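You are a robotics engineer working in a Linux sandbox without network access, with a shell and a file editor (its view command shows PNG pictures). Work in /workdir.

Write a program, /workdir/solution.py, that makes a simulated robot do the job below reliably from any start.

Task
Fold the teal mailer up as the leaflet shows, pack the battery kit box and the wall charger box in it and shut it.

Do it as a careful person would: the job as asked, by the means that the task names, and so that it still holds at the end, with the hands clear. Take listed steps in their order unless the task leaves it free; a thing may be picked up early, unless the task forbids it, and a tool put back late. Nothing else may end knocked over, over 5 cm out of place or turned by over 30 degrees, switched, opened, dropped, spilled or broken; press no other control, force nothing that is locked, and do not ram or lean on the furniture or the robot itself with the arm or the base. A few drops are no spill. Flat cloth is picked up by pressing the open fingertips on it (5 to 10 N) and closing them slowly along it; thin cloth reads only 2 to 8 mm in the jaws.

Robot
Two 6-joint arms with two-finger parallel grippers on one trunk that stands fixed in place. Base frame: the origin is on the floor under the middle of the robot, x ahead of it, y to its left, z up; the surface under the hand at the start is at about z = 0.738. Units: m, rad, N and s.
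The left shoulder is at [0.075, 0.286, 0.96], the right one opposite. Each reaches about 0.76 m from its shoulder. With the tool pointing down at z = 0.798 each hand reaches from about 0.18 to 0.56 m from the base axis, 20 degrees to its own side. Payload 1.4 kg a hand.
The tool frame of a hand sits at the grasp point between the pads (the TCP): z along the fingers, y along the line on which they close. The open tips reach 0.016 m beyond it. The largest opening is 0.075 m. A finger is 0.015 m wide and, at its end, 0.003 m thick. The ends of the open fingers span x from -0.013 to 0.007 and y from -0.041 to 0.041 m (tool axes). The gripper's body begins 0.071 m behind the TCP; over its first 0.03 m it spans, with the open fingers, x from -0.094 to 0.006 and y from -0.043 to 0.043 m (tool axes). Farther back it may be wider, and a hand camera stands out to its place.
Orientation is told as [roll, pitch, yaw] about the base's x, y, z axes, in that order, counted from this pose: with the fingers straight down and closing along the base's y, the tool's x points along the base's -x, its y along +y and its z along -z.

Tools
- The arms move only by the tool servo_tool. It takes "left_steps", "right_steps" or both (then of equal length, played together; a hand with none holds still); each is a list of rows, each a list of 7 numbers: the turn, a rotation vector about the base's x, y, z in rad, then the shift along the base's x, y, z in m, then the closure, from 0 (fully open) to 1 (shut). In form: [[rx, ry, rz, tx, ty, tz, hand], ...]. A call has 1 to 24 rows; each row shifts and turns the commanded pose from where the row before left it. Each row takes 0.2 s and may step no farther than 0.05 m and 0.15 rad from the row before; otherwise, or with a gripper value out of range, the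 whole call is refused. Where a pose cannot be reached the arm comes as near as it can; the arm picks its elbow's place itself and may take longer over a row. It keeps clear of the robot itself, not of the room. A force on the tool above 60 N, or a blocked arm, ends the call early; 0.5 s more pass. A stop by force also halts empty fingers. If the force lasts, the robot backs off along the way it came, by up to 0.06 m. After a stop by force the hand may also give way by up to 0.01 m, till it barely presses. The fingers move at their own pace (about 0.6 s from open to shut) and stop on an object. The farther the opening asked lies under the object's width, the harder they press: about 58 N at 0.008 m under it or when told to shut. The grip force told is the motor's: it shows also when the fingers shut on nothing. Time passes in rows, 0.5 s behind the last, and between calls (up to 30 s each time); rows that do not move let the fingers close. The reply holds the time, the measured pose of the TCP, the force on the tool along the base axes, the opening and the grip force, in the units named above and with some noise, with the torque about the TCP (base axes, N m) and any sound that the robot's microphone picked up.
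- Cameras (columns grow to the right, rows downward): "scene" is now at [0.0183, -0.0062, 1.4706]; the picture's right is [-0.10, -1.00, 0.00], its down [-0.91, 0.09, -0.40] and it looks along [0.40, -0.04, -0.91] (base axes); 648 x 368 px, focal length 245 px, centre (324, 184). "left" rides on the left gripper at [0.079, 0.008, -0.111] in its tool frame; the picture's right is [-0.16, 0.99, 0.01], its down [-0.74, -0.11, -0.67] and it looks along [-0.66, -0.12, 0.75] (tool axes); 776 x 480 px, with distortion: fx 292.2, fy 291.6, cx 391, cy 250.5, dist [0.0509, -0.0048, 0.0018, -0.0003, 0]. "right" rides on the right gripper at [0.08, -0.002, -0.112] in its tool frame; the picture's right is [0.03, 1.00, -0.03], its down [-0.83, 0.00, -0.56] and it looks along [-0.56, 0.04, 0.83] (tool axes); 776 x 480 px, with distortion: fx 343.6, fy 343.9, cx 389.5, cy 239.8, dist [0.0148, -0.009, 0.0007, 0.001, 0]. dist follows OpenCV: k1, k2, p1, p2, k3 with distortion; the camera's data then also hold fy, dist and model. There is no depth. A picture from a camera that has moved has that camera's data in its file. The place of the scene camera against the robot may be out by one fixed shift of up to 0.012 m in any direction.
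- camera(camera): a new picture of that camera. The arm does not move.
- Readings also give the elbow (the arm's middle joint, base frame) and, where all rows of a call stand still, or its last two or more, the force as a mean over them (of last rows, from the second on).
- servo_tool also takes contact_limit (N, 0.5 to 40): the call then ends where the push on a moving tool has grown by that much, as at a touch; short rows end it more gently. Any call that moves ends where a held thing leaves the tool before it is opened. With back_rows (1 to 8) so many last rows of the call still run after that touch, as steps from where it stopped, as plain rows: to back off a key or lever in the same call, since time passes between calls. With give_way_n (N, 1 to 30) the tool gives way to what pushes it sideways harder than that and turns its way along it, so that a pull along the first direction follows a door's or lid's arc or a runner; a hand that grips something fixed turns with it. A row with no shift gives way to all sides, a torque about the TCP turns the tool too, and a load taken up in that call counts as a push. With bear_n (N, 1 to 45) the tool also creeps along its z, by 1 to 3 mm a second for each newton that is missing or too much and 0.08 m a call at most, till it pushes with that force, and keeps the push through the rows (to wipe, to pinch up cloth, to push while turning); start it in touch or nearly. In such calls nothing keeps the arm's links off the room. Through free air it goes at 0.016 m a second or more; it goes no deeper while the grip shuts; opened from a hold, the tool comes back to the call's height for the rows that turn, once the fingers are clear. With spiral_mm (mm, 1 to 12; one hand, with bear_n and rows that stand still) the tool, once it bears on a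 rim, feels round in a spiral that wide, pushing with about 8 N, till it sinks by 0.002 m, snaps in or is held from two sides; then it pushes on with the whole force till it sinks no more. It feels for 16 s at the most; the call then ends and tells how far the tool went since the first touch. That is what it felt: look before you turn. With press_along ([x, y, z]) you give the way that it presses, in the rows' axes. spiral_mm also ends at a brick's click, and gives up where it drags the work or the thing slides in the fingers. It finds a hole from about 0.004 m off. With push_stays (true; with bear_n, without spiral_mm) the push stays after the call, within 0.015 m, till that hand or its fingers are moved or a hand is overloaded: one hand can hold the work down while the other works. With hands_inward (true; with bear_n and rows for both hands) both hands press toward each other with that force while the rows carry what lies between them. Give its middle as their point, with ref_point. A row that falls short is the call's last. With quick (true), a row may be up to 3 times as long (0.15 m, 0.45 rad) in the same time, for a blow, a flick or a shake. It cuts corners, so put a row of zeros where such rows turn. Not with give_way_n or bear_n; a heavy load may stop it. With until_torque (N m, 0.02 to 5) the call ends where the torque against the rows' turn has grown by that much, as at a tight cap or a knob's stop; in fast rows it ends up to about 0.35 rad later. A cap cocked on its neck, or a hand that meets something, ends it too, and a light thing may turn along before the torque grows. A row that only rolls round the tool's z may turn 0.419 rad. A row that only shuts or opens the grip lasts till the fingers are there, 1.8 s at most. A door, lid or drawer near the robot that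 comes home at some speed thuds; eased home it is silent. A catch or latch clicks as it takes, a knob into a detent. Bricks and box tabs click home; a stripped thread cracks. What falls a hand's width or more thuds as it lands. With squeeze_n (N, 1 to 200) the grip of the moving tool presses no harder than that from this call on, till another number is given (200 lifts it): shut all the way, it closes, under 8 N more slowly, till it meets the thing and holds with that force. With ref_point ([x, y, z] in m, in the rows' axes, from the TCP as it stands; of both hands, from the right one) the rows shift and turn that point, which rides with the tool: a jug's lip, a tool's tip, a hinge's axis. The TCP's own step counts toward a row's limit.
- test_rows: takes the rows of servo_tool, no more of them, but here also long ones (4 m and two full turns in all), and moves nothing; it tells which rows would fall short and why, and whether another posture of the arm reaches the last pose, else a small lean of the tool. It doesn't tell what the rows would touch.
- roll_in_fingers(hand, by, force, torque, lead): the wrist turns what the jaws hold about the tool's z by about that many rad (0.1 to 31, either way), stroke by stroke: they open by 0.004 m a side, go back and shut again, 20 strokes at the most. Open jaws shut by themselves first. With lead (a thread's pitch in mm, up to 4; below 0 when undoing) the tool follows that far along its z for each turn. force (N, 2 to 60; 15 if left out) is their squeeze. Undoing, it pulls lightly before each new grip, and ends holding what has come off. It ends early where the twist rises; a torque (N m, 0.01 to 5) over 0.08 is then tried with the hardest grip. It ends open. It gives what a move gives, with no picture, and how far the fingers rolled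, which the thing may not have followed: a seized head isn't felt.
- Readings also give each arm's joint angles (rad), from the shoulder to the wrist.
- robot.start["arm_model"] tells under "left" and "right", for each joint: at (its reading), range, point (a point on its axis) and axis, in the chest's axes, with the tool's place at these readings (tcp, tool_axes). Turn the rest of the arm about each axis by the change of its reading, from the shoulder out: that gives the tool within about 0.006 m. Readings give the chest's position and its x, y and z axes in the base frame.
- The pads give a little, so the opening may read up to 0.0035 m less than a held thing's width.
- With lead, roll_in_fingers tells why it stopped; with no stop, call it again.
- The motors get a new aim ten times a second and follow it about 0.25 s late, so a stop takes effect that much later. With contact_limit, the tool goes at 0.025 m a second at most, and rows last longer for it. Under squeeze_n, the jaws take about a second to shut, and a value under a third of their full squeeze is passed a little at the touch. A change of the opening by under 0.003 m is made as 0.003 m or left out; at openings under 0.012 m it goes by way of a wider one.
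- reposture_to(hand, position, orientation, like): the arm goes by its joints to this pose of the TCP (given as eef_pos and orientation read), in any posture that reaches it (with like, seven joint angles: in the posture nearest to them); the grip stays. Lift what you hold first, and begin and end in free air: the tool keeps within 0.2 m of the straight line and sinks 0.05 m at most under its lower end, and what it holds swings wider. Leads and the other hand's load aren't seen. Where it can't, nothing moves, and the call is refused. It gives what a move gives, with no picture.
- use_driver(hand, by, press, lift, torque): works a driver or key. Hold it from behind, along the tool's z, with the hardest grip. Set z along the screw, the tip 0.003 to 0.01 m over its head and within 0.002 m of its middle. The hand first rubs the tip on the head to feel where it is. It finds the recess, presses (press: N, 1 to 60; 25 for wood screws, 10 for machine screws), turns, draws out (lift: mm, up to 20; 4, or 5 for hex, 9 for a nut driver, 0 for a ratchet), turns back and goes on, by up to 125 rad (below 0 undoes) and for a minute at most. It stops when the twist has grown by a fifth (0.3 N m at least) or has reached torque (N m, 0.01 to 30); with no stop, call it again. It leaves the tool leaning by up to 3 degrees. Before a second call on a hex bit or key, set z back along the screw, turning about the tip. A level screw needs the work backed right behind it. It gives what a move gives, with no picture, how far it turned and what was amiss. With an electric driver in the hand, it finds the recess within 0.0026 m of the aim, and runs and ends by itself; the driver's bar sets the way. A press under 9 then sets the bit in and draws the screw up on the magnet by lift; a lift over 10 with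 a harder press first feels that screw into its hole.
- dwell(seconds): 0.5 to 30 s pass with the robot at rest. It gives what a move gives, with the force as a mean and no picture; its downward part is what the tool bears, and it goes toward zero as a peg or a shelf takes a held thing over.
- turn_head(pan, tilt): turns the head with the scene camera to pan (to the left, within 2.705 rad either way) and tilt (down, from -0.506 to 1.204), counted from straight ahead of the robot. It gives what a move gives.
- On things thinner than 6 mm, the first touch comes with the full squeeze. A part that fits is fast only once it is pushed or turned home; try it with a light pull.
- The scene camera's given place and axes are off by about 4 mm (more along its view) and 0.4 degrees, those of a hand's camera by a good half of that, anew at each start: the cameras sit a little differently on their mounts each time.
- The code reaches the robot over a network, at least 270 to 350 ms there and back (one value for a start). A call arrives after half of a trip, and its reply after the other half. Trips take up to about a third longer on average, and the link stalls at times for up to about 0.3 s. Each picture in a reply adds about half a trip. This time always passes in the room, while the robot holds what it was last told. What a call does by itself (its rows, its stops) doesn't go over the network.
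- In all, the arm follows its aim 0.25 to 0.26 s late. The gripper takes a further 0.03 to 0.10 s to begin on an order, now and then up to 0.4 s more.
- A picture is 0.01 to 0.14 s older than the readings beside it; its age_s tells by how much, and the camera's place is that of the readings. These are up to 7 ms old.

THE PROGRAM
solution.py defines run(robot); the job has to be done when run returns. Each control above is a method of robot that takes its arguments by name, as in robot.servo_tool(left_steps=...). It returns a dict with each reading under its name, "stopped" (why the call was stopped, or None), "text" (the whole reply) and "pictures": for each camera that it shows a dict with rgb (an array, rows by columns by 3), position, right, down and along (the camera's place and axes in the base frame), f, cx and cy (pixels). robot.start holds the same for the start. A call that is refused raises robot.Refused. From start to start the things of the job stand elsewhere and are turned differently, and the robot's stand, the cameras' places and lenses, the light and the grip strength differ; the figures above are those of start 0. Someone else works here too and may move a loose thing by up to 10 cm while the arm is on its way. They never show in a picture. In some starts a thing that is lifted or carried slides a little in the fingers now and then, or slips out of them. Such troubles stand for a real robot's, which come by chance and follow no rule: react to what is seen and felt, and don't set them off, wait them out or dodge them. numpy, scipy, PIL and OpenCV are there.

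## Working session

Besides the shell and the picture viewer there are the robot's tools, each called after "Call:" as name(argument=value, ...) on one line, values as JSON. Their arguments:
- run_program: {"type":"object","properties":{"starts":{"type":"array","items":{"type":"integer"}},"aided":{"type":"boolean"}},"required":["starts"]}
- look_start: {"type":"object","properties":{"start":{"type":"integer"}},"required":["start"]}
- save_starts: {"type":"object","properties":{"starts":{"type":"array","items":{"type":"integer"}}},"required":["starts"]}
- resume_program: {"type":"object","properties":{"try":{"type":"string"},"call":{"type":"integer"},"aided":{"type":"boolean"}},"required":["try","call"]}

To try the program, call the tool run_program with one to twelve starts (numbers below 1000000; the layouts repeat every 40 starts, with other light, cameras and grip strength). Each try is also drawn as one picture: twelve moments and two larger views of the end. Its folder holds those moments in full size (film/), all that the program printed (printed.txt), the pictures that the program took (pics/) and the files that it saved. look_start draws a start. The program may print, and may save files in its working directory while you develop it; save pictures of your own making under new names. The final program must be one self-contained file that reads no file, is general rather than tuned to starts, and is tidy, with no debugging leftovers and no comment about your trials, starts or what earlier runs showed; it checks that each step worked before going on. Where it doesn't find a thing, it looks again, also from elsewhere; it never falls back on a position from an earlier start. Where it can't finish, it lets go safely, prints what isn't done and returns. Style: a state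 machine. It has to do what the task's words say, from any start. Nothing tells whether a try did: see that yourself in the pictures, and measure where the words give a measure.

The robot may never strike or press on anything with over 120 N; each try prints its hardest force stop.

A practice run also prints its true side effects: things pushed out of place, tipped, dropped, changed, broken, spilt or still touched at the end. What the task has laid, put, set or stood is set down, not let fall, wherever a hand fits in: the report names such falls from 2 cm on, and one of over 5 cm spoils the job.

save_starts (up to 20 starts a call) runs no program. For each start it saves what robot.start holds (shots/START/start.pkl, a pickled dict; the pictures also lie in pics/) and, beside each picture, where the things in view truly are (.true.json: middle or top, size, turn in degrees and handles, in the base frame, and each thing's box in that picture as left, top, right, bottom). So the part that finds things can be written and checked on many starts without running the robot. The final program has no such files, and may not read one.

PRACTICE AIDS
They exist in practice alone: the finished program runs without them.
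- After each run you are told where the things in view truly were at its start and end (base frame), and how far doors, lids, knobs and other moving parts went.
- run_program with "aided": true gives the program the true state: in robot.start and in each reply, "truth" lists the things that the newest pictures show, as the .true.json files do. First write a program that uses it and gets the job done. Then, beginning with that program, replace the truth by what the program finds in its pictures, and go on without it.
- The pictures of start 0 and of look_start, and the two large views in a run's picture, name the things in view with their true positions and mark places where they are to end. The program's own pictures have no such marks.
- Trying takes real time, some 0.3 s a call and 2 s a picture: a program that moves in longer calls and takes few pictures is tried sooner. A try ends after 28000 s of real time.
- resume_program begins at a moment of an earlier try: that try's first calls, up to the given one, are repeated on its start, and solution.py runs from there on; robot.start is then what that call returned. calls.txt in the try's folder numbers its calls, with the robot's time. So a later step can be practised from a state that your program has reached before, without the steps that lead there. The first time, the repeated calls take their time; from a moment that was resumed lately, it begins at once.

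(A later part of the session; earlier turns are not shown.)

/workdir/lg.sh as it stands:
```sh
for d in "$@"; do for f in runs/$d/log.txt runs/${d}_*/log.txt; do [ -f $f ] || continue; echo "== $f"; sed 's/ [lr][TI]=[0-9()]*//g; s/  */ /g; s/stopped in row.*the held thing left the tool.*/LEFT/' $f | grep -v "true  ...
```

Call:
run_program(starts=[1,9,18,23,37,12,30,0], aided=true)

```text
start 1: the program ran to its end; ended at 1364 s after 562 calls; force stops 0; side effects: none; picture: runs/109_start1/film.png
truly, at the start (base frame, m): teal mailer middle [0.413, 0.207, 0.74], turned -132.0 degrees; battery kit box middle [0.57, -0.133, 0.747], turned -131.0 degrees; teal mailer inside top [0.416, 0.204, 0.741], turned -132.0 degrees; wall charger box middle [0.423, -0.131, 0.752], turned 73.0 degrees; teal mailer front wall middle [0.338, 0.274, 0.74], turned to 0.0 degrees (shut 90.0, open 0.0); teal mailer right front ear middle [0.248, 0.173, 0.74], turned to -0.0 degrees (shut 90.0, open 0.0); teal mailer right outer wall middle [0.317, 0.1, 0.74], turned to 0.0 degrees (shut 90.0, open 0.0); teal mailer right wall top middle [0.292, 0.072, 0.74], turned to 0.0 degrees (shut 90.0, open 0.0); teal mailer back wall middle [0.488, 0.139, 0.74], turned to -0.0 degrees (shut 90.0, open 0.0); teal mailer left front ear middle [0.429, 0.374, 0.74], turned to -0.0 degrees (shut 90.0, open 0.0); teal mailer right inner wall middle [0.267, 0.044, 0.74], turned to 0.0 degrees (shut 90.0, open 0.0); lens ring middle [0.449, -0.444, 0.753], turned -104.0 degrees; teal mailer right back ear middle [0.397, 0.039, 0.74], turned to 0.0 degrees (shut 90.0, open 0.0); teal mailer left outer wall middle [0.508, 0.313, 0.74], turned to 0.0 degrees (shut 90.0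, open 0.0); lens ring middle [0.461, -0.397, 0.753], turned -104.0 degrees; camera module middle [0.475, -0.339, 0.755], turned -104.0 degrees
truly, at the end (base frame, m): teal mailer middle [0.439, 0.115, 0.74], turned -92.0 degrees; battery kit box middle [0.279, -0.21, 0.747], turned 119.0 degrees; teal mailer inside top [0.443, 0.115, 0.741], turned -92.0 degrees; wall charger box middle [0.359, -0.334, 0.752], turned -91.0 degrees; teal mailer right lid wing middle [0.504, -0.01, 0.875], turned to 1.3 degrees (shut 90.0, open 0.0); teal mailer left lid wing middle [0.513, 0.235, 0.875], turned to 1.4 degrees (shut 90.0, open 0.0); teal mailer tuck flap middle [0.511, 0.112, 0.969], turned to 0.0 degrees (shut 90.0, open 0.0); teal mailer left wall top middle [0.443, 0.22, 0.808], turned to 92.9 degrees (shut 90.0, open 0.0); teal mailer lid middle [0.509, 0.113, 0.874], turned to 0.6 degrees (shut 90.0, open 0.0); teal mailer left outer wall middle [0.443, 0.224, 0.774], turned to 89.6 degrees (shut 90.0, open 0.0); teal mailer left inner wall middle [0.443, 0.217, 0.774], turned to 86.5 degrees (shut 90.0, open 0.0); teal mailer left front ear middle [0.405, 0.222, 0.774], turned to 89.6 degrees (shut 90.0, open 0.0); teal mailer right front ear middle [0.396, 0.009, 0.774], turned to 84.6 degrees (shut 90.0, open 0.0); teal mailer right back ear middle [0.472, 0.007, 0.774], turned to 86.4 degrees (shut 90.0, open 0.0); teal mailer left back ear middle [0.48, 0.219, 0.774], turned to 89.6 degrees (shut 90.0, open 0.0); teal mailer right outer wall middle [0.433, -0.028, 0.74], turned to 0.5 degrees (shut 90.0, open 0.0)
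truly, parts that move: teal mailer front wall turns from 90 (shut) to 0 (open) degrees: 0 at the start, 0 to 147 on the way, 87.9 at the end; teal mailer right front ear turns from 90 (shut) to 0 (open) degrees: -0 at the start, -27.9 to 158.2 on the way, 84.6 at the end; teal mailer right outer wall turns from 90 (shut) to 0 (open) degrees: 0 at the start, -0.3 to 2.6 on the way, 0.5 at the end; teal mailer right wall top turns from 90 (shut) to 0 (open) degrees: 0 at the start, -0.4 to 1.3 on the way, 1.1 at the end; teal mailer back wall turns from 90 (shut) to 0 (open) degrees: -0 at the start, -0 to 142.6 on the way, 88 at the end; teal mailer left front ear turns from 90 (shut) to 0 (open) degrees: -0 at the start, -27.9 to 157.9 on the way, 89.6 at the end; teal mailer right inner wall turns from 90 (shut) to 0 (open) degrees: 0 at the start, 0 to 9.3 on the way, 9.3 at the end; teal mailer right back ear turns from 90 (shut) to 0 (open) degrees: 0 at the start, -9.5 to 160.5 on the way, 86.4 at the end

start 9: the program ran to its end; ended at 939 s after 408 calls; force stops 0; side effects: none; picture: runs/109_start9/film.png
truly, at the start (base frame, m): teal mailer middle [0.447, 0.158, 0.743], turned -133.0 degrees; battery kit box middle [0.364, -0.176, 0.751], turned -142.0 degrees; teal mailer inside top [0.45, 0.155, 0.745], turned -133.0 degrees; wall charger box middle [0.612, -0.173, 0.755], turned 112.0 degrees; lens ring middle [0.426, -0.456, 0.756], turned -125.0 degrees; lens ring middle [0.452, -0.418, 0.756], turned -125.0 degrees; loudspeaker middle [0.464, -0.488, 0.758], turned -125.0 degrees; yellow cloth middle [0.493, 0.638, 0.76], its own corners [[0.577, 0.646, 0.748], [0.523, 0.587, 0.744], [0.406, 0.621, 0.743], [0.46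, 0.752, 0.744]], 29% lying open; sim reader middle [0.494, -0.445, 0.758], turned -125.0 degrees; camera module middle [0.486, -0.371, 0.758], turned -125.0 degrees; charging coil middle [0.51, -0.538, 0.756], turned -125.0 degrees; parts carrier middle [0.516, -0.435, 0.749], turned -125.0 degrees; vibration motor middle [0.525, -0.401, 0.758], turned -125.0 degrees; camera module middle [0.512, -0.333, 0.758], turned -125.0 degrees; teal mailer left front ear middle [0.467, 0.325, 0.743], turned to -0.0 degrees (shut 90.0, open 0.0); phone battery pack middle [0.552, -0.479, 0.759], turned -125.0 degrees
truly, at the end (base frame, m): teal mailer middle [0.418, 0.078, 0.743], turned -89.0 degrees; battery kit box middle [0.36, -0.353, 0.752], turned 150.0 degrees; teal mailer inside top [0.422, 0.078, 0.745], turned -89.0 degrees; wall charger box middle [0.283, -0.274, 0.755], turned -59.0 degrees; teal mailer left lid wing middle [0.532, 0.203, 0.868], turned to -0.1 degrees (shut 90.0, open 0.0); teal mailer right lid wing middle [0.537, -0.043, 0.869], turned to 1.4 degrees (shut 90.0, open 0.0); teal mailer tuck flap middle [0.57, 0.081, 0.956], turned to -0.0 degrees (shut 90.0, open 0.0); teal mailer lid middle [0.535, 0.08, 0.867], turned to 0.5 degrees (shut 90.0, open 0.0); teal mailer left back ear middle [0.467, 0.188, 0.785], turned to 83.0 degrees (shut 90.0, open 0.0); teal mailer right back ear middle [0.472, -0.027, 0.785], turned to 87.6 degrees (shut 90.0, open 0.0); teal mailer right front ear middle [0.381, -0.031, 0.779], turned to 83.9 degrees (shut 90.0, open 0.0); teal mailer left front ear middle [0.376, 0.185, 0.779], turned to 84.1 degrees (shut 90.0, open 0.0); teal mailer left inner wall middle [0.413, 0.293, 0.756], turned to 22.4 degrees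 (shut 90.0, open 0.0); teal mailer left outer wall middle [0.415, 0.221, 0.743], turned to 0.0 degrees (shut 90.0, open 0.0); teal mailer right outer wall middle [0.421, -0.065, 0.743], turned to 0.0 degrees (shut 90.0, open 0.0); teal mailer left wall top middle [0.414, 0.259, 0.743], turned to -0.1 degrees (shut 90.0, open 0.0)
truly, parts that move: teal mailer left front ear turns from 90 (shut) to 0 (open) degrees: -0 at the start, -38.3 to 157.2 on the way, 84.1 at the end; teal mailer front wall turns from 90 (shut) to 0 (open) degrees: 0 at the start, 0 to 149.9 on the way, 84.4 at the end; teal mailer right front ear turns from 90 (shut) to 0 (open) degrees: -0 at the start, -38.3 to 157.1 on the way, 83.9 at the end; teal mailer left outer wall turns from 90 (shut) to 0 (open) degrees: 0 at the start, -0.5 to 6 on the way, 0 at the end; teal mailer right outer wall turns from 90 (shut) to 0 (open) degrees: 0 at the start, -0.6 to 4 on the way, 0 at the end; teal mailer back wall turns from 90 (shut) to 0 (open) degrees: -0 at the start, -0 to 148.4 on the way, 67.7 at the end; teal mailer left wall top turns from 90 (shut) to 0 (open) degrees: 0 at the start, -0.4 to 1.6 on the way, -0.1 at the end; teal mailer right wall top turns from 90 (shut) to 0 (open) degrees: 0 at the start, -0.4 to 0.3 on the way, -0 at the end

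start 18: the program ran to its end; ended at 399 s after 188 calls; force stops 0; side effects: none; picture: runs/109_start18/film.png
truly, at the start (base frame, m): teal mailer middle [0.28, 0.157, 0.733], turned -101.0 degrees; battery kit box middle [0.293, -0.167, 0.74], turned 106.0 degrees; teal mailer inside top [0.284, 0.156, 0.735], turned -101.0 degrees; wall charger box middle [0.395, -0.108, 0.745], turned 139.0 degrees; teal mailer back wall middle [0.379, 0.138, 0.733], turned to -0.0 degrees (shut 90.0, open 0.0); teal mailer right inner wall middle [0.239, -0.057, 0.733], turned to 0.0 degrees (shut 90.0, open 0.0); teal mailer front wall middle [0.181, 0.176, 0.733], turned to 0.0 degrees (shut 90.0, open 0.0); teal mailer right wall top middle [0.246, -0.021, 0.733], turned to 0.0 degrees (shut 90.0, open 0.0); teal mailer right back ear middle [0.352, 0.006, 0.733], turned to 0.0 degrees (shut 90.0, open 0.0); teal mailer left outer wall middle [0.307, 0.297, 0.733], turned to 0.0 degrees (shut 90.0, open 0.0); teal mailer right outer wall middle [0.253, 0.017, 0.733], turned to 0.0 degrees (shut 90.0, open 0.0); camera module middle [0.418, -0.26, 0.749], turned -83.0 degrees; teal mailer left back ear middle [0.403, 0.271, 0.733], turned to 0.0 degrees (shut 90.0, open 0.0); teal mailer left front ear middle [0.208, 0.308, 0.733], turned to -0.0 degrees (shut 90.0, open 0.0); teal mailer left wall top middle [0.314, 0.335, 0.733], turned to 0.0 degrees (shut 90.0, open 0.0); teal mailer right front ear middle [0.157, 0.043, 0.733], turned to -0.0 degrees (shut 90.0, open 0.0)
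truly, at the end (base frame, m): teal mailer middle [0.33, 0.073, 0.733], turned -114.0 degrees; battery kit box middle [0.344, -0.438, 0.74], turned -90.0 degrees; teal mailer inside top [0.334, 0.072, 0.735], turned -114.0 degrees; wall charger box middle [0.284, -0.294, 0.745], turned 121.0 degrees; teal mailer right back ear middle [0.367, -0.09, 0.733], turned to 0.0 degrees (shut 90.0, open 0.0); teal mailer left front ear middle [0.293, 0.237, 0.733], turned to -0.0 degrees (shut 90.0, open 0.0); teal mailer left outer wall middle [0.388, 0.204, 0.733], turned to -0.0 degrees (shut 90.0, open 0.0); teal mailer right outer wall middle [0.272, -0.057, 0.733], turned to 0.0 degrees (shut 90.0, open 0.0); teal mailer right wall top middle [0.257, -0.092, 0.733], turned to 0.0 degrees (shut 90.0, open 0.0); teal mailer left wall top middle [0.403, 0.239, 0.733], turned to 0.0 degrees (shut 90.0, open 0.0); teal mailer right inner wall middle [0.242, -0.126, 0.733], turned to 0.0 degrees (shut 90.0, open 0.0); teal mailer left inner wall middle [0.418, 0.273, 0.733], turned to 0.0 degrees (shut 90.0, open 0.0); teal mailer front wall middle [0.238, 0.114, 0.733], turned to 0.0 degrees (shut 90.0, open 0.0); teal mailer right lid wing middle [0.465, -0.121, 0.733], turned to 0.0 degrees (shut 90.0, open 0.0); teal mailer back wall middle [0.423, 0.033, 0.733], turned to -0.0 degrees (shut 90.0, open 0.0); teal mailer left back ear middle [0.476, 0.157, 0.733], turned to 0.0 degrees (shut 90.0, open 0.0)
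truly, parts that move: teal mailer back wall turns from 90 (shut) to 0 (open) degrees: -0 at the start, -0 to -0 on the way, -0 at the end; teal mailer right inner wall turns from 90 (shut) to 0 (open) degrees: 0 at the start, 0 to 0 on the way, 0 at the end; teal mailer front wall turns from 90 (shut) to 0 (open) degrees: 0 at the start, 0 to 0 on the way, 0 at the end; teal mailer right wall top turns from 90 (shut) to 0 (open) degrees: 0 at the start, 0 to 0 on the way, 0 at the end; teal mailer right back ear turns from 90 (shut) to 0 (open) degrees: 0 at the start, 0 to 0 on the way, 0 at the end; teal mailer left outer wall turns from 90 (shut) to 0 (open) degrees: 0 at the start, 0 to 0 on the way, -0 at the end; teal mailer right outer wall turns from 90 (shut) to 0 (open) degrees: 0 at the start, 0 to 0 on the way, 0 at the end; teal mailer left back ear turns from 90 (shut) to 0 (open) degrees: 0 at the start, 0 to 0 on the way, 0 at the end

start 23: the program ran to its end; ended at 476 s after 228 calls; force stops 0; side effects: post charger broken; picture: runs/109_start23/film.png
truly, at the start (base frame, m): teal mailer middle [0.319, 0.336, 0.746], turned -90.0 degrees; battery kit box middle [0.308, -0.002, 0.754], turned 82.0 degrees; teal mailer inside top [0.323, 0.336, 0.748], turned -90.0 degrees; wall charger box middle [0.637, 0.057, 0.757], turned -151.0 degrees; teal mailer front wall middle [0.219, 0.336, 0.746], turned to 0.0 degrees (shut 90.0, open 0.0); camera module middle [0.515, -0.22, 0.763], turned -37.0 degrees; teal mailer right front ear middle [0.22, 0.201, 0.746], turned to -0.0 degrees (shut 90.0, open 0.0); teal mailer right outer wall middle [0.32, 0.193, 0.746], turned to 0.0 degrees (shut 90.0, open 0.0); teal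 mailer left front ear middle [0.219, 0.471, 0.746], turned to -0.0 degrees (shut 90.0, open 0.0); teal mailer back wall middle [0.421, 0.336, 0.746], turned to -0.0 degrees (shut 90.0, open 0.0); teal mailer left outer wall middle [0.319, 0.479, 0.746], turned to 0.0 degrees (shut 90.0, open 0.0); camera module middle [0.552, -0.248, 0.763], turned -37.0 degrees; teal mailer right wall top middle [0.32, 0.155, 0.746], turned to 0.0 degrees (shut 90.0, open 0.0); teal mailer left wall top middle [0.319, 0.517, 0.746], turned to 0.0 degrees (shut 90.0, open 0.0); teal mailer right back ear middle [0.419, 0.201, 0.746], turned to 0.0 degrees (shut 90.0, open 0.0); earpiece middle [0.545, -0.18, 0.762], turned -37.0 degrees
truly, at the end (base frame, m): teal mailer middle [0.342, 0.171, 0.746], turned -82.0 degrees; teal mailer inside top [0.346, 0.171, 0.748], turned -82.0 degrees; teal mailer left outer wall middle [0.321, 0.312, 0.746], turned to -0.0 degrees (shut 90.0, open 0.0); teal mailer left wall top middle [0.316, 0.35, 0.746], turned to 0.0 degrees (shut 90.0, open 0.0); teal mailer right outer wall middle [0.362, 0.029, 0.746], turned to 0.0 degrees (shut 90.0, open 0.0); teal mailer right wall top middle [0.368, -0.008, 0.746], turned to -0.0 degrees (shut 90.0, open 0.0); teal mailer left back ear middle [0.421, 0.319, 0.746], turned to 0.2 degrees (shut 90.0, open 0.0); teal mailer left inner wall middle [0.31, 0.387, 0.746], turned to 0.0 degrees (shut 90.0, open 0.0); teal mailer right inner wall middle [0.373, -0.045, 0.746], turned to 0.1 degrees (shut 90.0, open 0.0); teal mailer right front ear middle [0.263, 0.023, 0.746], turned to 0.0 degrees (shut 90.0, open 0.0); teal mailer left front ear middle [0.224, 0.29, 0.746], turned to 0.0 degrees (shut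 90.0, open 0.0); teal mailer right back ear middle [0.46, 0.052, 0.746], turned to 0.0 degrees (shut 90.0, open 0.0); teal mailer back wall middle [0.442, 0.185, 0.746], turned to -0.0 degrees (shut 90.0, open 0.0); teal mailer front wall middle [0.242, 0.156, 0.746], turned to 0.0 degrees (shut 90.0, open 0.0); teal mailer left lid wing middle [0.523, 0.322, 0.746], turned to 0.0 degrees (shut 90.0, open 0.0); teal mailer right lid wing middle [0.559, 0.078, 0.746], turned to 0.0 degrees (shut 90.0, open 0.0)
truly, parts that move: teal mailer front wall turns from 90 (shut) to 0 (open) degrees: 0 at the start, 0 to 0 on the way, 0 at the end; teal mailer right front ear turns from 90 (shut) to 0 (open) degrees: -0 at the start, -0 to -0 on the way, 0 at the end; teal mailer right outer wall turns from 90 (shut) to 0 (open) degrees: 0 at the start, 0 to 0 on the way, 0 at the end; teal mailer left front ear turns from 90 (shut) to 0 (open) degrees: -0 at the start, -0 to -0 on the way, 0 at the end; teal mailer back wall turns from 90 (shut) to 0 (open) degrees: -0 at the start, -0 to -0 on the way, -0 at the end; teal mailer left outer wall turns from 90 (shut) to 0 (open) degrees: 0 at the start, 0 to 0 on the way, -0 at the end; teal mailer right wall top turns from 90 (shut) to 0 (open) degrees: 0 at the start, 0 to 0 on the way, -0 at the end; teal mailer left wall top turns from 90 (shut) to 0 (open) degrees: 0 at the start, 0 to 0 on the way, 0 at the end

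start 37: the program ran to its end; ended at 301 s after 153 calls; force stops 0; side effects: none; picture: runs/109_start37/film.png
truly, at the start (base frame, m): teal mailer middle [0.38, 0.199, 0.749], turned -46.0 degrees; battery kit box middle [0.652, 0.108, 0.756], turned -69.0 degrees; teal mailer inside top [0.383, 0.202, 0.75], turned -46.0 degrees; wall charger box middle [0.375, -0.105, 0.759], turned 154.0 degrees; teal mailer left outer wall middle [0.281, 0.302, 0.749], turned to 0.0 degrees (shut 90.0, open 0.0); teal mailer left wall top middle [0.255, 0.33, 0.749], turned to 0.0 degrees (shut 90.0, open 0.0); teal mailer left back ear middle [0.359, 0.366, 0.749], turned to 0.0 degrees (shut 90.0, open 0.0); teal mailer left front ear middle [0.215, 0.228, 0.749], turned to -0.0 degrees (shut 90.0, open 0.0); teal mailer left inner wall middle [0.229, 0.357, 0.749], turned to 0.0 degrees (shut 90.0, open 0.0); teal mailer back wall middle [0.453, 0.269, 0.749], turned to -0.0 degrees (shut 90.0, open 0.0); teal mailer front wall middle [0.308, 0.129, 0.749], turned to 0.0 degrees (shut 90.0, open 0.0); lens ring middle [0.563, -0.353, 0.763], turned -80.0 degrees; lens ring middle [0.572, -0.404, 0.763], turned -80.0 degrees; camera module middle [0.552, -0.29, 0.766], turned -80.0 degrees; teal mailer left lid wing middle [0.441, 0.427, 0.749], turned to 0.0 degrees (shut 90.0, open 0.0); camera module middle [0.542, -0.239, 0.766], turned -80.0 degrees
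truly, at the end (base frame, m): teal mailer middle [0.38, 0.199, 0.749], turned -46.0 degrees; battery kit box middle [0.625, 0.107, 0.756], turned -66.0 degrees; teal mailer inside top [0.383, 0.202, 0.75], turned -46.0 degrees; teal mailer right inner wall middle [0.531, 0.042, 0.749], turned to 0.0 degrees (shut 90.0, open 0.0); teal mailer right wall top middle [0.506, 0.069, 0.749], turned to 0.0 degrees (shut 90.0, open 0.0); teal mailer right outer wall middle [0.479, 0.096, 0.749], turned to 0.0 degrees (shut 90.0, open 0.0); teal mailer right front ear middle [0.402, 0.033, 0.749], turned to -0.0 degrees (shut 90.0, open 0.0); teal mailer right back ear middle [0.546, 0.171, 0.749], turned to 0.0 degrees (shut 90.0, open 0.0); teal mailer left back ear middle [0.359, 0.366, 0.749], turned to 0.0 degrees (shut 90.0, open 0.0); earpiece middle [0.59, -0.23, 0.765], turned -80.0 degrees; logic board middle [0.652, -0.208, 0.765], turned -80.0 degrees; teal mailer left outer wall middle [0.281, 0.302, 0.749], turned to 0.0 degrees (shut 90.0, open 0.0); teal mailer left wall top middle [0.255, 0.33, 0.749], turned to 0.0 degrees (shut 90.0, open 0.0); teal mailer left lid wing middle [0.441, 0.427, 0.749], turned to 0.0 degrees (shut 90.0, open 0.0); teal mailer back wall middle [0.453, 0.269, 0.749], turned to -0.0 degrees (shut 90.0, open 0.0); teal mailer left inner wall middle [0.229, 0.357, 0.749], turned to 0.0 degrees (shut 90.0, open 0.0)
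truly, parts that move: teal mailer left outer wall turns from 90 (shut) to 0 (open) degrees: 0 at the start, 0 to 0 on the way, 0 at the end; teal mailer left wall top turns from 90 (shut) to 0 (open) degrees: 0 at the start, 0 to 0 on the way, 0 at the end; teal mailer left back ear turns from 90 (shut) to 0 (open) degrees: 0 at the start, 0 to 0 on the way, 0 at the end; teal mailer left front ear turns from 90 (shut) to 0 (open) degrees: -0 at the start, -0 to -0 on the way, -0 at the end; teal mailer left inner wall turns from 90 (shut) to 0 (open) degrees: 0 at the start, 0 to 0 on the way, 0 at the end; teal mailer back wall turns from 90 (shut) to 0 (open) degrees: -0 at the start, -0 to -0 on the way, -0 at the end; teal mailer front wall turns from 90 (shut) to 0 (open) degrees: 0 at the start, 0 to 0 on the way, 0 at the end; teal mailer left lid wing turns from 90 (shut) to 0 (open) degrees: 0 at the start, 0 to 0 on the way, 0 at the end

start 12: the program ran to its end; ended at 1054 s after 455 calls; force stops 0; side effects: post box front is still touched; picture: runs/109_start12/film.png
truly, at the start (base frame, m): teal mailer middle [0.376, 0.172, 0.745], turned -84.0 degrees; battery kit box middle [0.604, -0.058, 0.753], turned -136.0 degrees; teal mailer inside top [0.38, 0.172, 0.747], turned -84.0 degrees; wall charger box middle [0.304, -0.104, 0.756], turned 165.0 degrees; teal mailer left front ear middle [0.263, 0.295, 0.745], turned to -0.0 degrees (shut 90.0, open 0.0); teal mailer front wall middle [0.276, 0.161, 0.745], turned to 0.0 degrees (shut 90.0, open 0.0); teal mailer left outer wall middle [0.361, 0.314, 0.745], turned to 0.0 degrees (shut 90.0, open 0.0); teal mailer left wall top middle [0.357, 0.352, 0.745],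 turned to 0.0 degrees (shut 90.0, open 0.0); teal mailer left inner wall middle [0.353, 0.389, 0.745], turned to 0.0 degrees (shut 90.0, open 0.0); teal mailer left back ear middle [0.461, 0.317, 0.745], turned to 0.0 degrees (shut 90.0, open 0.0); teal mailer back wall middle [0.477, 0.183, 0.745], turned to -0.0 degrees (shut 90.0, open 0.0); lens ring middle [0.461, -0.409, 0.759], turned -86.0 degrees; teal mailer right front ear middle [0.292, 0.027, 0.745], turned to -0.0 degrees (shut 90.0, open 0.0); lens ring middle [0.457, -0.358, 0.759], turned -86.0 degrees; teal mailer right outer wall middle [0.392, 0.03, 0.745], turned to 0.0 degrees (shut 90.0, open 0.0); camera module middle [0.453, -0.295, 0.762], turned -86.0 degrees
truly, at the end (base frame, m): teal mailer middle [0.415, 0.174, 0.745], turned -83.0 degrees; battery kit box middle [0.353, -0.356, 0.753], turned 90.0 degrees; wall charger box middle [0.333, -0.233, 0.756], turned 120.0 degrees; teal mailer front wall middle [0.35, 0.166, 0.779], turned to 91.1 degrees (shut 90.0, open 0.0); teal mailer back wall middle [0.482, 0.182, 0.78], turned to 88.7 degrees (shut 90.0, open 0.0); teal mailer left inner wall middle [0.403, 0.274, 0.78], turned to 86.4 degrees (shut 90.0, open 0.0); teal mailer left wall top middle [0.402, 0.278, 0.814], turned to 93.0 degrees (shut 90.0, open 0.0); teal mailer left back ear middle [0.439, 0.283, 0.779], turned to 89.6 degrees (shut 90.0, open 0.0); teal mailer right front ear middle [0.393, 0.062, 0.778], turned to 84.5 degrees (shut 90.0, open 0.0); camera module middle [0.45, -0.244, 0.762], turned -86.0 degrees; teal mailer right back ear middle [0.465, 0.073, 0.779], turned to 86.9 degrees (shut 90.0, open 0.0); earpiece middle [0.502, -0.241, 0.761], turned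 -86.0 degrees; teal mailer lid middle [0.475, 0.181, 0.879], turned to 8.1 degrees (shut 90.0, open 0.0); teal mailer right outer wall middle [0.432, 0.032, 0.745], turned to 0.1 degrees (shut 90.0, open 0.0); logic board middle [0.571, -0.226, 0.761], turned -86.0 degrees; teal mailer right inner wall middle [0.441, -0.041, 0.755], turned to 14.3 degrees (shut 90.0, open 0.0)
truly, parts that move: teal mailer left front ear turns from 90 (shut) to 0 (open) degrees: -0 at the start, -27.9 to 158 on the way, 89.6 at the end; teal mailer front wall turns from 90 (shut) to 0 (open) degrees: 0 at the start, 0 to 147.4 on the way, 91.1 at the end; teal mailer left outer wall turns from 90 (shut) to 0 (open) degrees: 0 at the start, -1.9 to 90.4 on the way, 89.6 at the end; teal mailer left wall top turns from 90 (shut) to 0 (open) degrees: 0 at the start, -0.4 to 94.8 on the way, 93 at the end; teal mailer left inner wall turns from 90 (shut) to 0 (open) degrees: 0 at the start, -0.1 to 128.1 on the way, 86.4 at the end; teal mailer left back ear turns from 90 (shut) to 0 (open) degrees: 0 at the start, -16.6 to 161.9 on the way, 89.6 at the end; teal mailer back wall turns from 90 (shut) to 0 (open) degrees: -0 at the start, -0 to 144.6 on the way, 88.7 at the end; teal mailer right front ear turns from 90 (shut) to 0 (open) degrees: -0 at the start, -27.9 to 158.4 on the way, 84.5 at the end

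start 30: the program ran to its end; ended at 490 s after 255 calls; force stops 0; side effects: none; picture: runs/109_start30/film.png
truly, at the start (base frame, m): teal mailer middle [0.459, 0.14, 0.734], turned -60.0 degrees; battery kit box middle [0.452, -0.095, 0.742], turned -143.0 degrees; teal mailer inside top [0.462, 0.142, 0.736], turned -60.0 degrees; wall charger box middle [0.628, -0.125, 0.745], turned 99.0 degrees; yellow cloth middle [0.337, 0.645, 0.751], its own corners [[0.414, 0.68, 0.739], [0.382, 0.606, 0.735], [0.26, 0.602, 0.734], [0.27, 0.743, 0.736]], 29% lying open; teal mailer left inner wall middle [0.35, 0.33, 0.734], turned to 0.0 degrees (shut 90.0, open 0.0); teal mailer left wall top middle [0.369, 0.297, 0.734], turned to 0.0 degrees (shut 90.0, open 0.0); teal mailer left outer wall middle [0.388, 0.265, 0.734], turned to 0.0 degrees (shut 90.0, open 0.0); teal mailer left front ear middle [0.305, 0.208, 0.734], turned to -0.0 degrees (shut 90.0, open 0.0); teal mailer left back ear middle [0.478, 0.307, 0.734], turned to 0.0 degrees (shut 90.0, open 0.0); camera module middle [0.632, -0.376, 0.75], turned -45.0 degrees; lens ring middle [0.673, -0.417, 0.748], turned -45.0 degrees; vibration motor middle [0.669, -0.341, 0.75], turned -45.0 degrees; lens ring middle [0.706, -0.45, 0.748], turned -45.0 degrees; teal mailer left lid wing middle [0.573, 0.347, 0.734], turned to 0.0 degrees (shut 90.0, open 0.0); sim reader middle [0.707, -0.38, 0.75], turned -45.0 degrees
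truly, at the end (base frame, m): teal mailer middle [0.413, 0.115, 0.741], turned -85.0 degrees; battery kit box middle [0.422, -0.363, 0.742], turned -180.0 degrees; teal mailer inside top [0.417, 0.115, 0.742], turned -85.0 degrees; wall charger box middle [0.383, -0.463, 0.745], turned -90.0 degrees; teal mailer left outer wall middle [0.401, 0.258, 0.742], turned to 0.6 degrees (shut 90.0, open 0.0); teal mailer left wall top middle [0.398, 0.295, 0.742], turned to 0.0 degrees (shut 90.0, open 0.0); teal mailer left inner wall middle [0.395, 0.332, 0.742], turned to 0.0 degrees (shut 90.0, open 0.0); teal mailer right outer wall middle [0.425, -0.027, 0.742], turned to 0.7 degrees (shut 90.0, open 0.0); teal mailer right wall top middle [0.428, -0.065, 0.742], turned to -0.0 degrees (shut 90.0, open 0.0); teal mailer left front ear middle [0.303, 0.241, 0.752], turned to 0.0 degrees (shut 90.0, open 0.0); teal mailer left back ear middle [0.5, 0.258, 0.734], turned to 0.0 degrees (shut 90.0, open 0.0); teal mailer right front ear middle [0.325, -0.028, 0.752], turned to -0.0 degrees (shut 90.0, open 0.0); teal mailer right inner wall middle [0.431, -0.102, 0.743], turned to 0.0 degrees (shut 90.0, open 0.0); teal mailer right back ear middle [0.523, -0.011, 0.734], turned to 0.0 degrees (shut 90.0, open 0.0); teal mailer front wall middle [0.313, 0.107, 0.752], turned to 0.8 degrees (shut 90.0, open 0.0); teal mailer back wall middle [0.513, 0.124, 0.734], turned to 5.8 degrees (shut 90.0, open 0.0)
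truly, parts that move: teal mailer left inner wall turns from 90 (shut) to 0 (open) degrees: 0 at the start, 0 to 0 on the way, 0 at the end; teal mailer left wall top turns from 90 (shut) to 0 (open) degrees: 0 at the start, 0 to 0 on the way, 0 at the end; teal mailer left outer wall turns from 90 (shut) to 0 (open) degrees: 0 at the start, 0 to 2.4 on the way, 0.6 at the end; teal mailer left front ear turns from 90 (shut) to 0 (open) degrees: -0 at the start, -0 to -0 on the way, 0 at the end; teal mailer left back ear turns from 90 (shut) to 0 (open) degrees: 0 at the start, 0 to 0 on the way, 0 at the end; teal mailer left lid wing turns from 90 (shut) to 0 (open) degrees: 0 at the start, 0 to 0.1 on the way, 0.1 at the end; teal mailer front wall turns from 90 (shut) to 0 (open) degrees: 0 at the start, 0 to 5.6 on the way, 0.8 at the end; teal mailer back wall turns from 90 (shut) to 0 (open) degrees: -0 at the start, -0 to 29.9 on the way, 5.8 at the end

start 0: the program ran to its end; ended at 200 s after 106 calls; force stops 0; side effects: none; picture: runs/109_start0/film.png
truly, at the start (base frame, m): teal mailer middle [0.318, 0.116, 0.74], turned -122.0 degrees; battery kit box middle [0.339, -0.149, 0.747], turned 95.0 degrees; teal mailer inside top [0.321, 0.114, 0.741], turned -122.0 degrees; wall charger box middle [0.273, -0.269, 0.751], turned -31.0 degrees; teal mailer right outer wall middle [0.242, -0.005, 0.74], turned to 0.0 degrees (shut 90.0, open 0.0); teal mailer right front ear middle [0.162, 0.055, 0.74], turned to -0.0 degrees (shut 90.0, open 0.0); teal mailer front wall middle [0.233, 0.169, 0.74], turned to 0.0 degrees (shut 90.0, open 0.0); teal mailer right wall top middle [0.222, -0.037, 0.74], turned to 0.0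 degrees (shut 90.0, open 0.0); teal mailer right back ear middle [0.331, -0.051, 0.74], turned to 0.0 degrees (shut 90.0, open 0.0); teal mailer back wall middle [0.404, 0.062, 0.74], turned to -0.0 degrees (shut 90.0, open 0.0); teal mailer right inner wall middle [0.202, -0.069, 0.74], turned to 0.0 degrees (shut 90.0, open 0.0); teal mailer right lid wing middle [0.423, -0.095, 0.74], turned to 0.0 degrees (shut 90.0, open 0.0); teal mailer left outer wall middle [0.394, 0.237, 0.74], turned to 0.0 degrees (shut 90.0, open 0.0); teal mailer left front ear middle [0.305, 0.283, 0.74], turned to -0.0 degrees (shut 90.0, open 0.0); teal mailer lid middle [0.488, 0.009, 0.74], turned to -0.0 degrees (shut 90.0, open 0.0); teal mailer left back ear middle [0.474, 0.177, 0.74], turned to 0.0 degrees (shut 90.0, open 0.0)
truly, at the end (base frame, m): teal mailer middle [0.318, 0.116, 0.74], turned -122.0 degrees; battery kit box middle [0.56, -0.416, 0.749], turned 0.0 degrees; teal mailer inside top [0.321, 0.114, 0.741], turned -122.0 degrees; wall charger box middle [0.273, -0.269, 0.751], turned -31.0 degrees; teal mailer right back ear middle [0.331, -0.051, 0.74], turned to 0.0 degrees (shut 90.0, open 0.0); teal mailer left front ear middle [0.305, 0.283, 0.74], turned to -0.0 degrees (shut 90.0, open 0.0); teal mailer left outer wall middle [0.394, 0.237, 0.74], turned to 0.0 degrees (shut 90.0, open 0.0); teal mailer right outer wall middle [0.242, -0.005, 0.74], turned to 0.0 degrees (shut 90.0, open 0.0); teal mailer right wall top middle [0.222, -0.037, 0.74], turned to 0.0 degrees (shut 90.0, open 0.0); teal mailer left wall top middle [0.414, 0.269, 0.74], turned to 0.0 degrees (shut 90.0, open 0.0); teal mailer front wall middle [0.233, 0.169, 0.74], turned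 to 0.0 degrees (shut 90.0, open 0.0); teal mailer right lid wing middle [0.423, -0.095, 0.74], turned to 0.0 degrees (shut 90.0, open 0.0); teal mailer right inner wall middle [0.202, -0.069, 0.74], turned to 0.0 degrees (shut 90.0, open 0.0); teal mailer left inner wall middle [0.434, 0.301, 0.74], turned to 0.0 degrees (shut 90.0, open 0.0); teal mailer back wall middle [0.404, 0.062, 0.74], turned to -0.0 degrees (shut 90.0, open 0.0); teal mailer left back ear middle [0.474, 0.177, 0.74], turned to 0.0 degrees (shut 90.0, open 0.0)
truly, parts that move: teal mailer right outer wall turns from 90 (shut) to 0 (open) degrees: 0 at the start, 0 to 0 on the way, 0 at the end; teal mailer right front ear turns from 90 (shut) to 0 (open) degrees: -0 at the start, -0 to -0 on the way, -0 at the end; teal mailer front wall turns from 90 (shut) to 0 (open) degrees: 0 at the start, 0 to 0 on the way, 0 at the end; teal mailer right wall top turns from 90 (shut) to 0 (open) degrees: 0 at the start, 0 to 0 on the way, 0 at the end; teal mailer right back ear turns from 90 (shut) to 0 (open) degrees: 0 at the start, 0 to 0 on the way, 0 at the end; teal mailer back wall turns from 90 (shut) to 0 (open) degrees: -0 at the start, -0 to -0 on the way, -0 at the end; teal mailer right inner wall turns from 90 (shut) to 0 (open) degrees: 0 at the start, 0 to 0 on the way, 0 at the end; teal mailer right lid wing turns from 90 (shut) to 0 (open) degrees: 0 at the start, 0 to 0 on the way, 0 at the end
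```

```bash
cd /workdir; sh lg.sh 109_start0 109_start37 109_start23 109_start18 109_start30
```

```text
== runs/109_start0/log.txt
 box b 337,-155 95 
 box w 269,-275 -31 
 box b 556,-426 -1 was 560,-420 0
65 PLAN drag l[31,5] r[22,-17]D26@0 3s
In state place: there is no room for a motion
 71 saw 0.88 0s
 76 saw 0.83 0s
76 PLAN drag l[80,21] r[37,-16]D28@0 4s
In state place: there is no room for a motion
 81 saw 0.83 0s
 86 saw 0.83 0s
86 PLAN drag l[31,6] r[35,-15]D28@0 4s
In state place: there is no room for a motion
 91 saw 0.83 0s
 96 saw 0.82 0s
96 PLAN drag l[31,5] r[32,-16]D27@0 4s
In state place: there is no room for a motion
 101 saw 0.82 0s
 106 saw 0.82 0s
END clear 106 real 275 cpu 32
== runs/109_start37/log.txt
 box b 654,107 -68 
 box w 380,-104 154 
66 PLAN draw_carton l[48] 0s
69 PLAN draw_carton l[47] 0s
In state clear: something is in the way of the fingers
 77 saw 0.94 0s
 83 saw 0.89 0s
 box b 644,110 -69 was 652,106 -69
87 PLAN draw_carton l[44] 0s
90 PLAN draw_carton l[44] 0s
In state clear: something is in the way of the fingers
 98 saw 0.94 0s
 104 saw 0.90 0s
 box b 636,112 -69 was 642,107 -69
In state clear: something is in the way of the fingers
 119 saw 0.93 0s
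 box b 629,106 -67 was 636,111 -69
 125 saw 0.90 0s
In state clear: something is in the way of the fingers
 144 saw 0.93 0s
 150 saw 0.90 0s
END clear 153 real 366 cpu 27
== runs/109_start23/log.txt
 box b 316,1 81 
 box w 643,60 -152 
60 PLAN draw_carton l[45] 0s
63 PLAN draw_carton l[47] 0s
66 PLAN draw_carton l[48] 0s
 box w 544,151 -153 was 553,151 -152
In state clear: something is in the way of the fingers
 91 saw 0.92 @326,343/0.2 0s
 97 saw 0.93 0s
In state clear: something is in the way of the fingers
 116 saw 0.92 0s
 122 saw 0.93 0s
 [141] heard: crack
 box w 350,-505 157 was 340,-500 -30
152 PLAN drag l[30,5] r[-9,-13] 1s
 169 saw 0.97 @349,175/7.9 1s
205 PLAN lift_front l[-1,24]R7@3 D17@2 r[114,12,130,20,-20] B10@7 9s
In state walls: there is no room for a motion
 212 saw 0.97 0s
 217 saw 0.96 0s
217 PLAN lift_front l[0,24]R7@3 D19@2 r[113,12,130,20,-20] B13@7 14s
In state walls: there is no room for a motion
 223 saw 0.96 0s
 228 saw 0.97 0s
END clear 228 real 599 cpu 63
== runs/109_start18/log.txt
 box w 391,-113 139 
 box b 288,-172 106 
92 PLAN drag l[44,-1] r[15,-1] 1s
 110 saw 0.90 @323,68/-23.7 1s
 box w 270,-298 110 was 282,-298 121
146 PLAN lift_front l[25,24]D22@2 r[105,3,79,3,6] 13s
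In state walls: there is no room for a motion
 153 saw 0.90 1s
 158 saw 0.90 0s
158 PLAN lift_front l[25,24]D23@2 r[105,3,76,0,4] 14s
In state walls: there is no room for a motion
 163 saw 0.90 0s
 168 saw 0.90 0s
168 PLAN lift_front l[25,24]D22@2 r[103,3,122,11,8] 12s
In state walls: there is no room for a motion
 173 saw 0.90 0s
 178 saw 0.90 0s
178 PLAN lift_front l[25,24]D22@2 r[105,1,93,9,3] 14s
In state walls: there is no room for a motion
 183 saw 0.90 0s
 188 saw 0.90 0s
END clear 188 real 564 cpu 85
== runs/109_start30/log.txt
 box b 447,-89 -143 
 box w 625,-121 99 
64 PLAN draw_carton r[33] 0s
67 PLAN draw_carton r[33] 0s
 box w 479,-168 100 was 495,-161 99
 [90] LEFT
In state clear: LEFT
 105 saw 0.95 0s
 box w 446,-172 96 was 480,-167 99
 113 saw 0.94 0s
145 PLAN drag l[30,5] r[30,5] 0s
 161 saw 0.97 @410,111/7.1 0s
161 PLAN lift_front l[24,24] r[109,6,124,17,-20] B12@7 17s
 [171] stopped in row 13 (right hand): the arm was blocked (hand on something outside); the commanded pose is now the
In state walls: stopped in row 13 (right hand): the arm was blocked (hand on something outside); the commanded pose is now the measured one
 178 saw 0.92 0s
 186 saw 0.97 0s
186 PLAN lift_front r[24,21] l[107,7,56,16,29] B11@9 16s
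 [196] right hand out of reach, approached as far as the arm can: row 7 (row 7: the arm would meet the other arm; sho
 [197] left hand out of reach, approached as far as the arm can: row 1 (row 1: the arm would meet the other arm; shor
 [197] right hand out of reach, approached as far as the arm can: row 1 (row 1: the arm would meet the other arm; sho
 [198] left hand out of reach, approached as far as the arm can: row 1 (row 1: the arm would meet the other arm; shor
 [198] right hand out of reach, approached as far as the arm can: row 1 (row 1: the arm would meet the other arm; sho
 [198] stopped in row 1 (left hand): the arm was blocked (hand on something outside); the commanded pose is now the m
In state walls: stopped in row 1 (left hand): the arm was blocked (hand on something outside); the commanded pose is now the measured one
 205 saw 0.93 1s
 213 saw 0.97 1s
213 PLAN drag l[30,5] r[30,5] 0s
 231 saw 0.97 @409,122/4.7 0s
231 PLAN lift_front l[24,18] r[101,12,128,20,-20] B7@7 15s
 [240] stopped in row 13 (right hand): the arm was blocked (hand on something outside); the commanded pose is now the
In state walls: stopped in row 13 (right hand): the arm was blocked (hand on something outside); the commanded pose is now the measured one
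 247 saw 0.91 tilt6.5 B=6 0s
 255 saw 0.97 tilt6.5 1s
END clear 255 real 693 cpu 80
```

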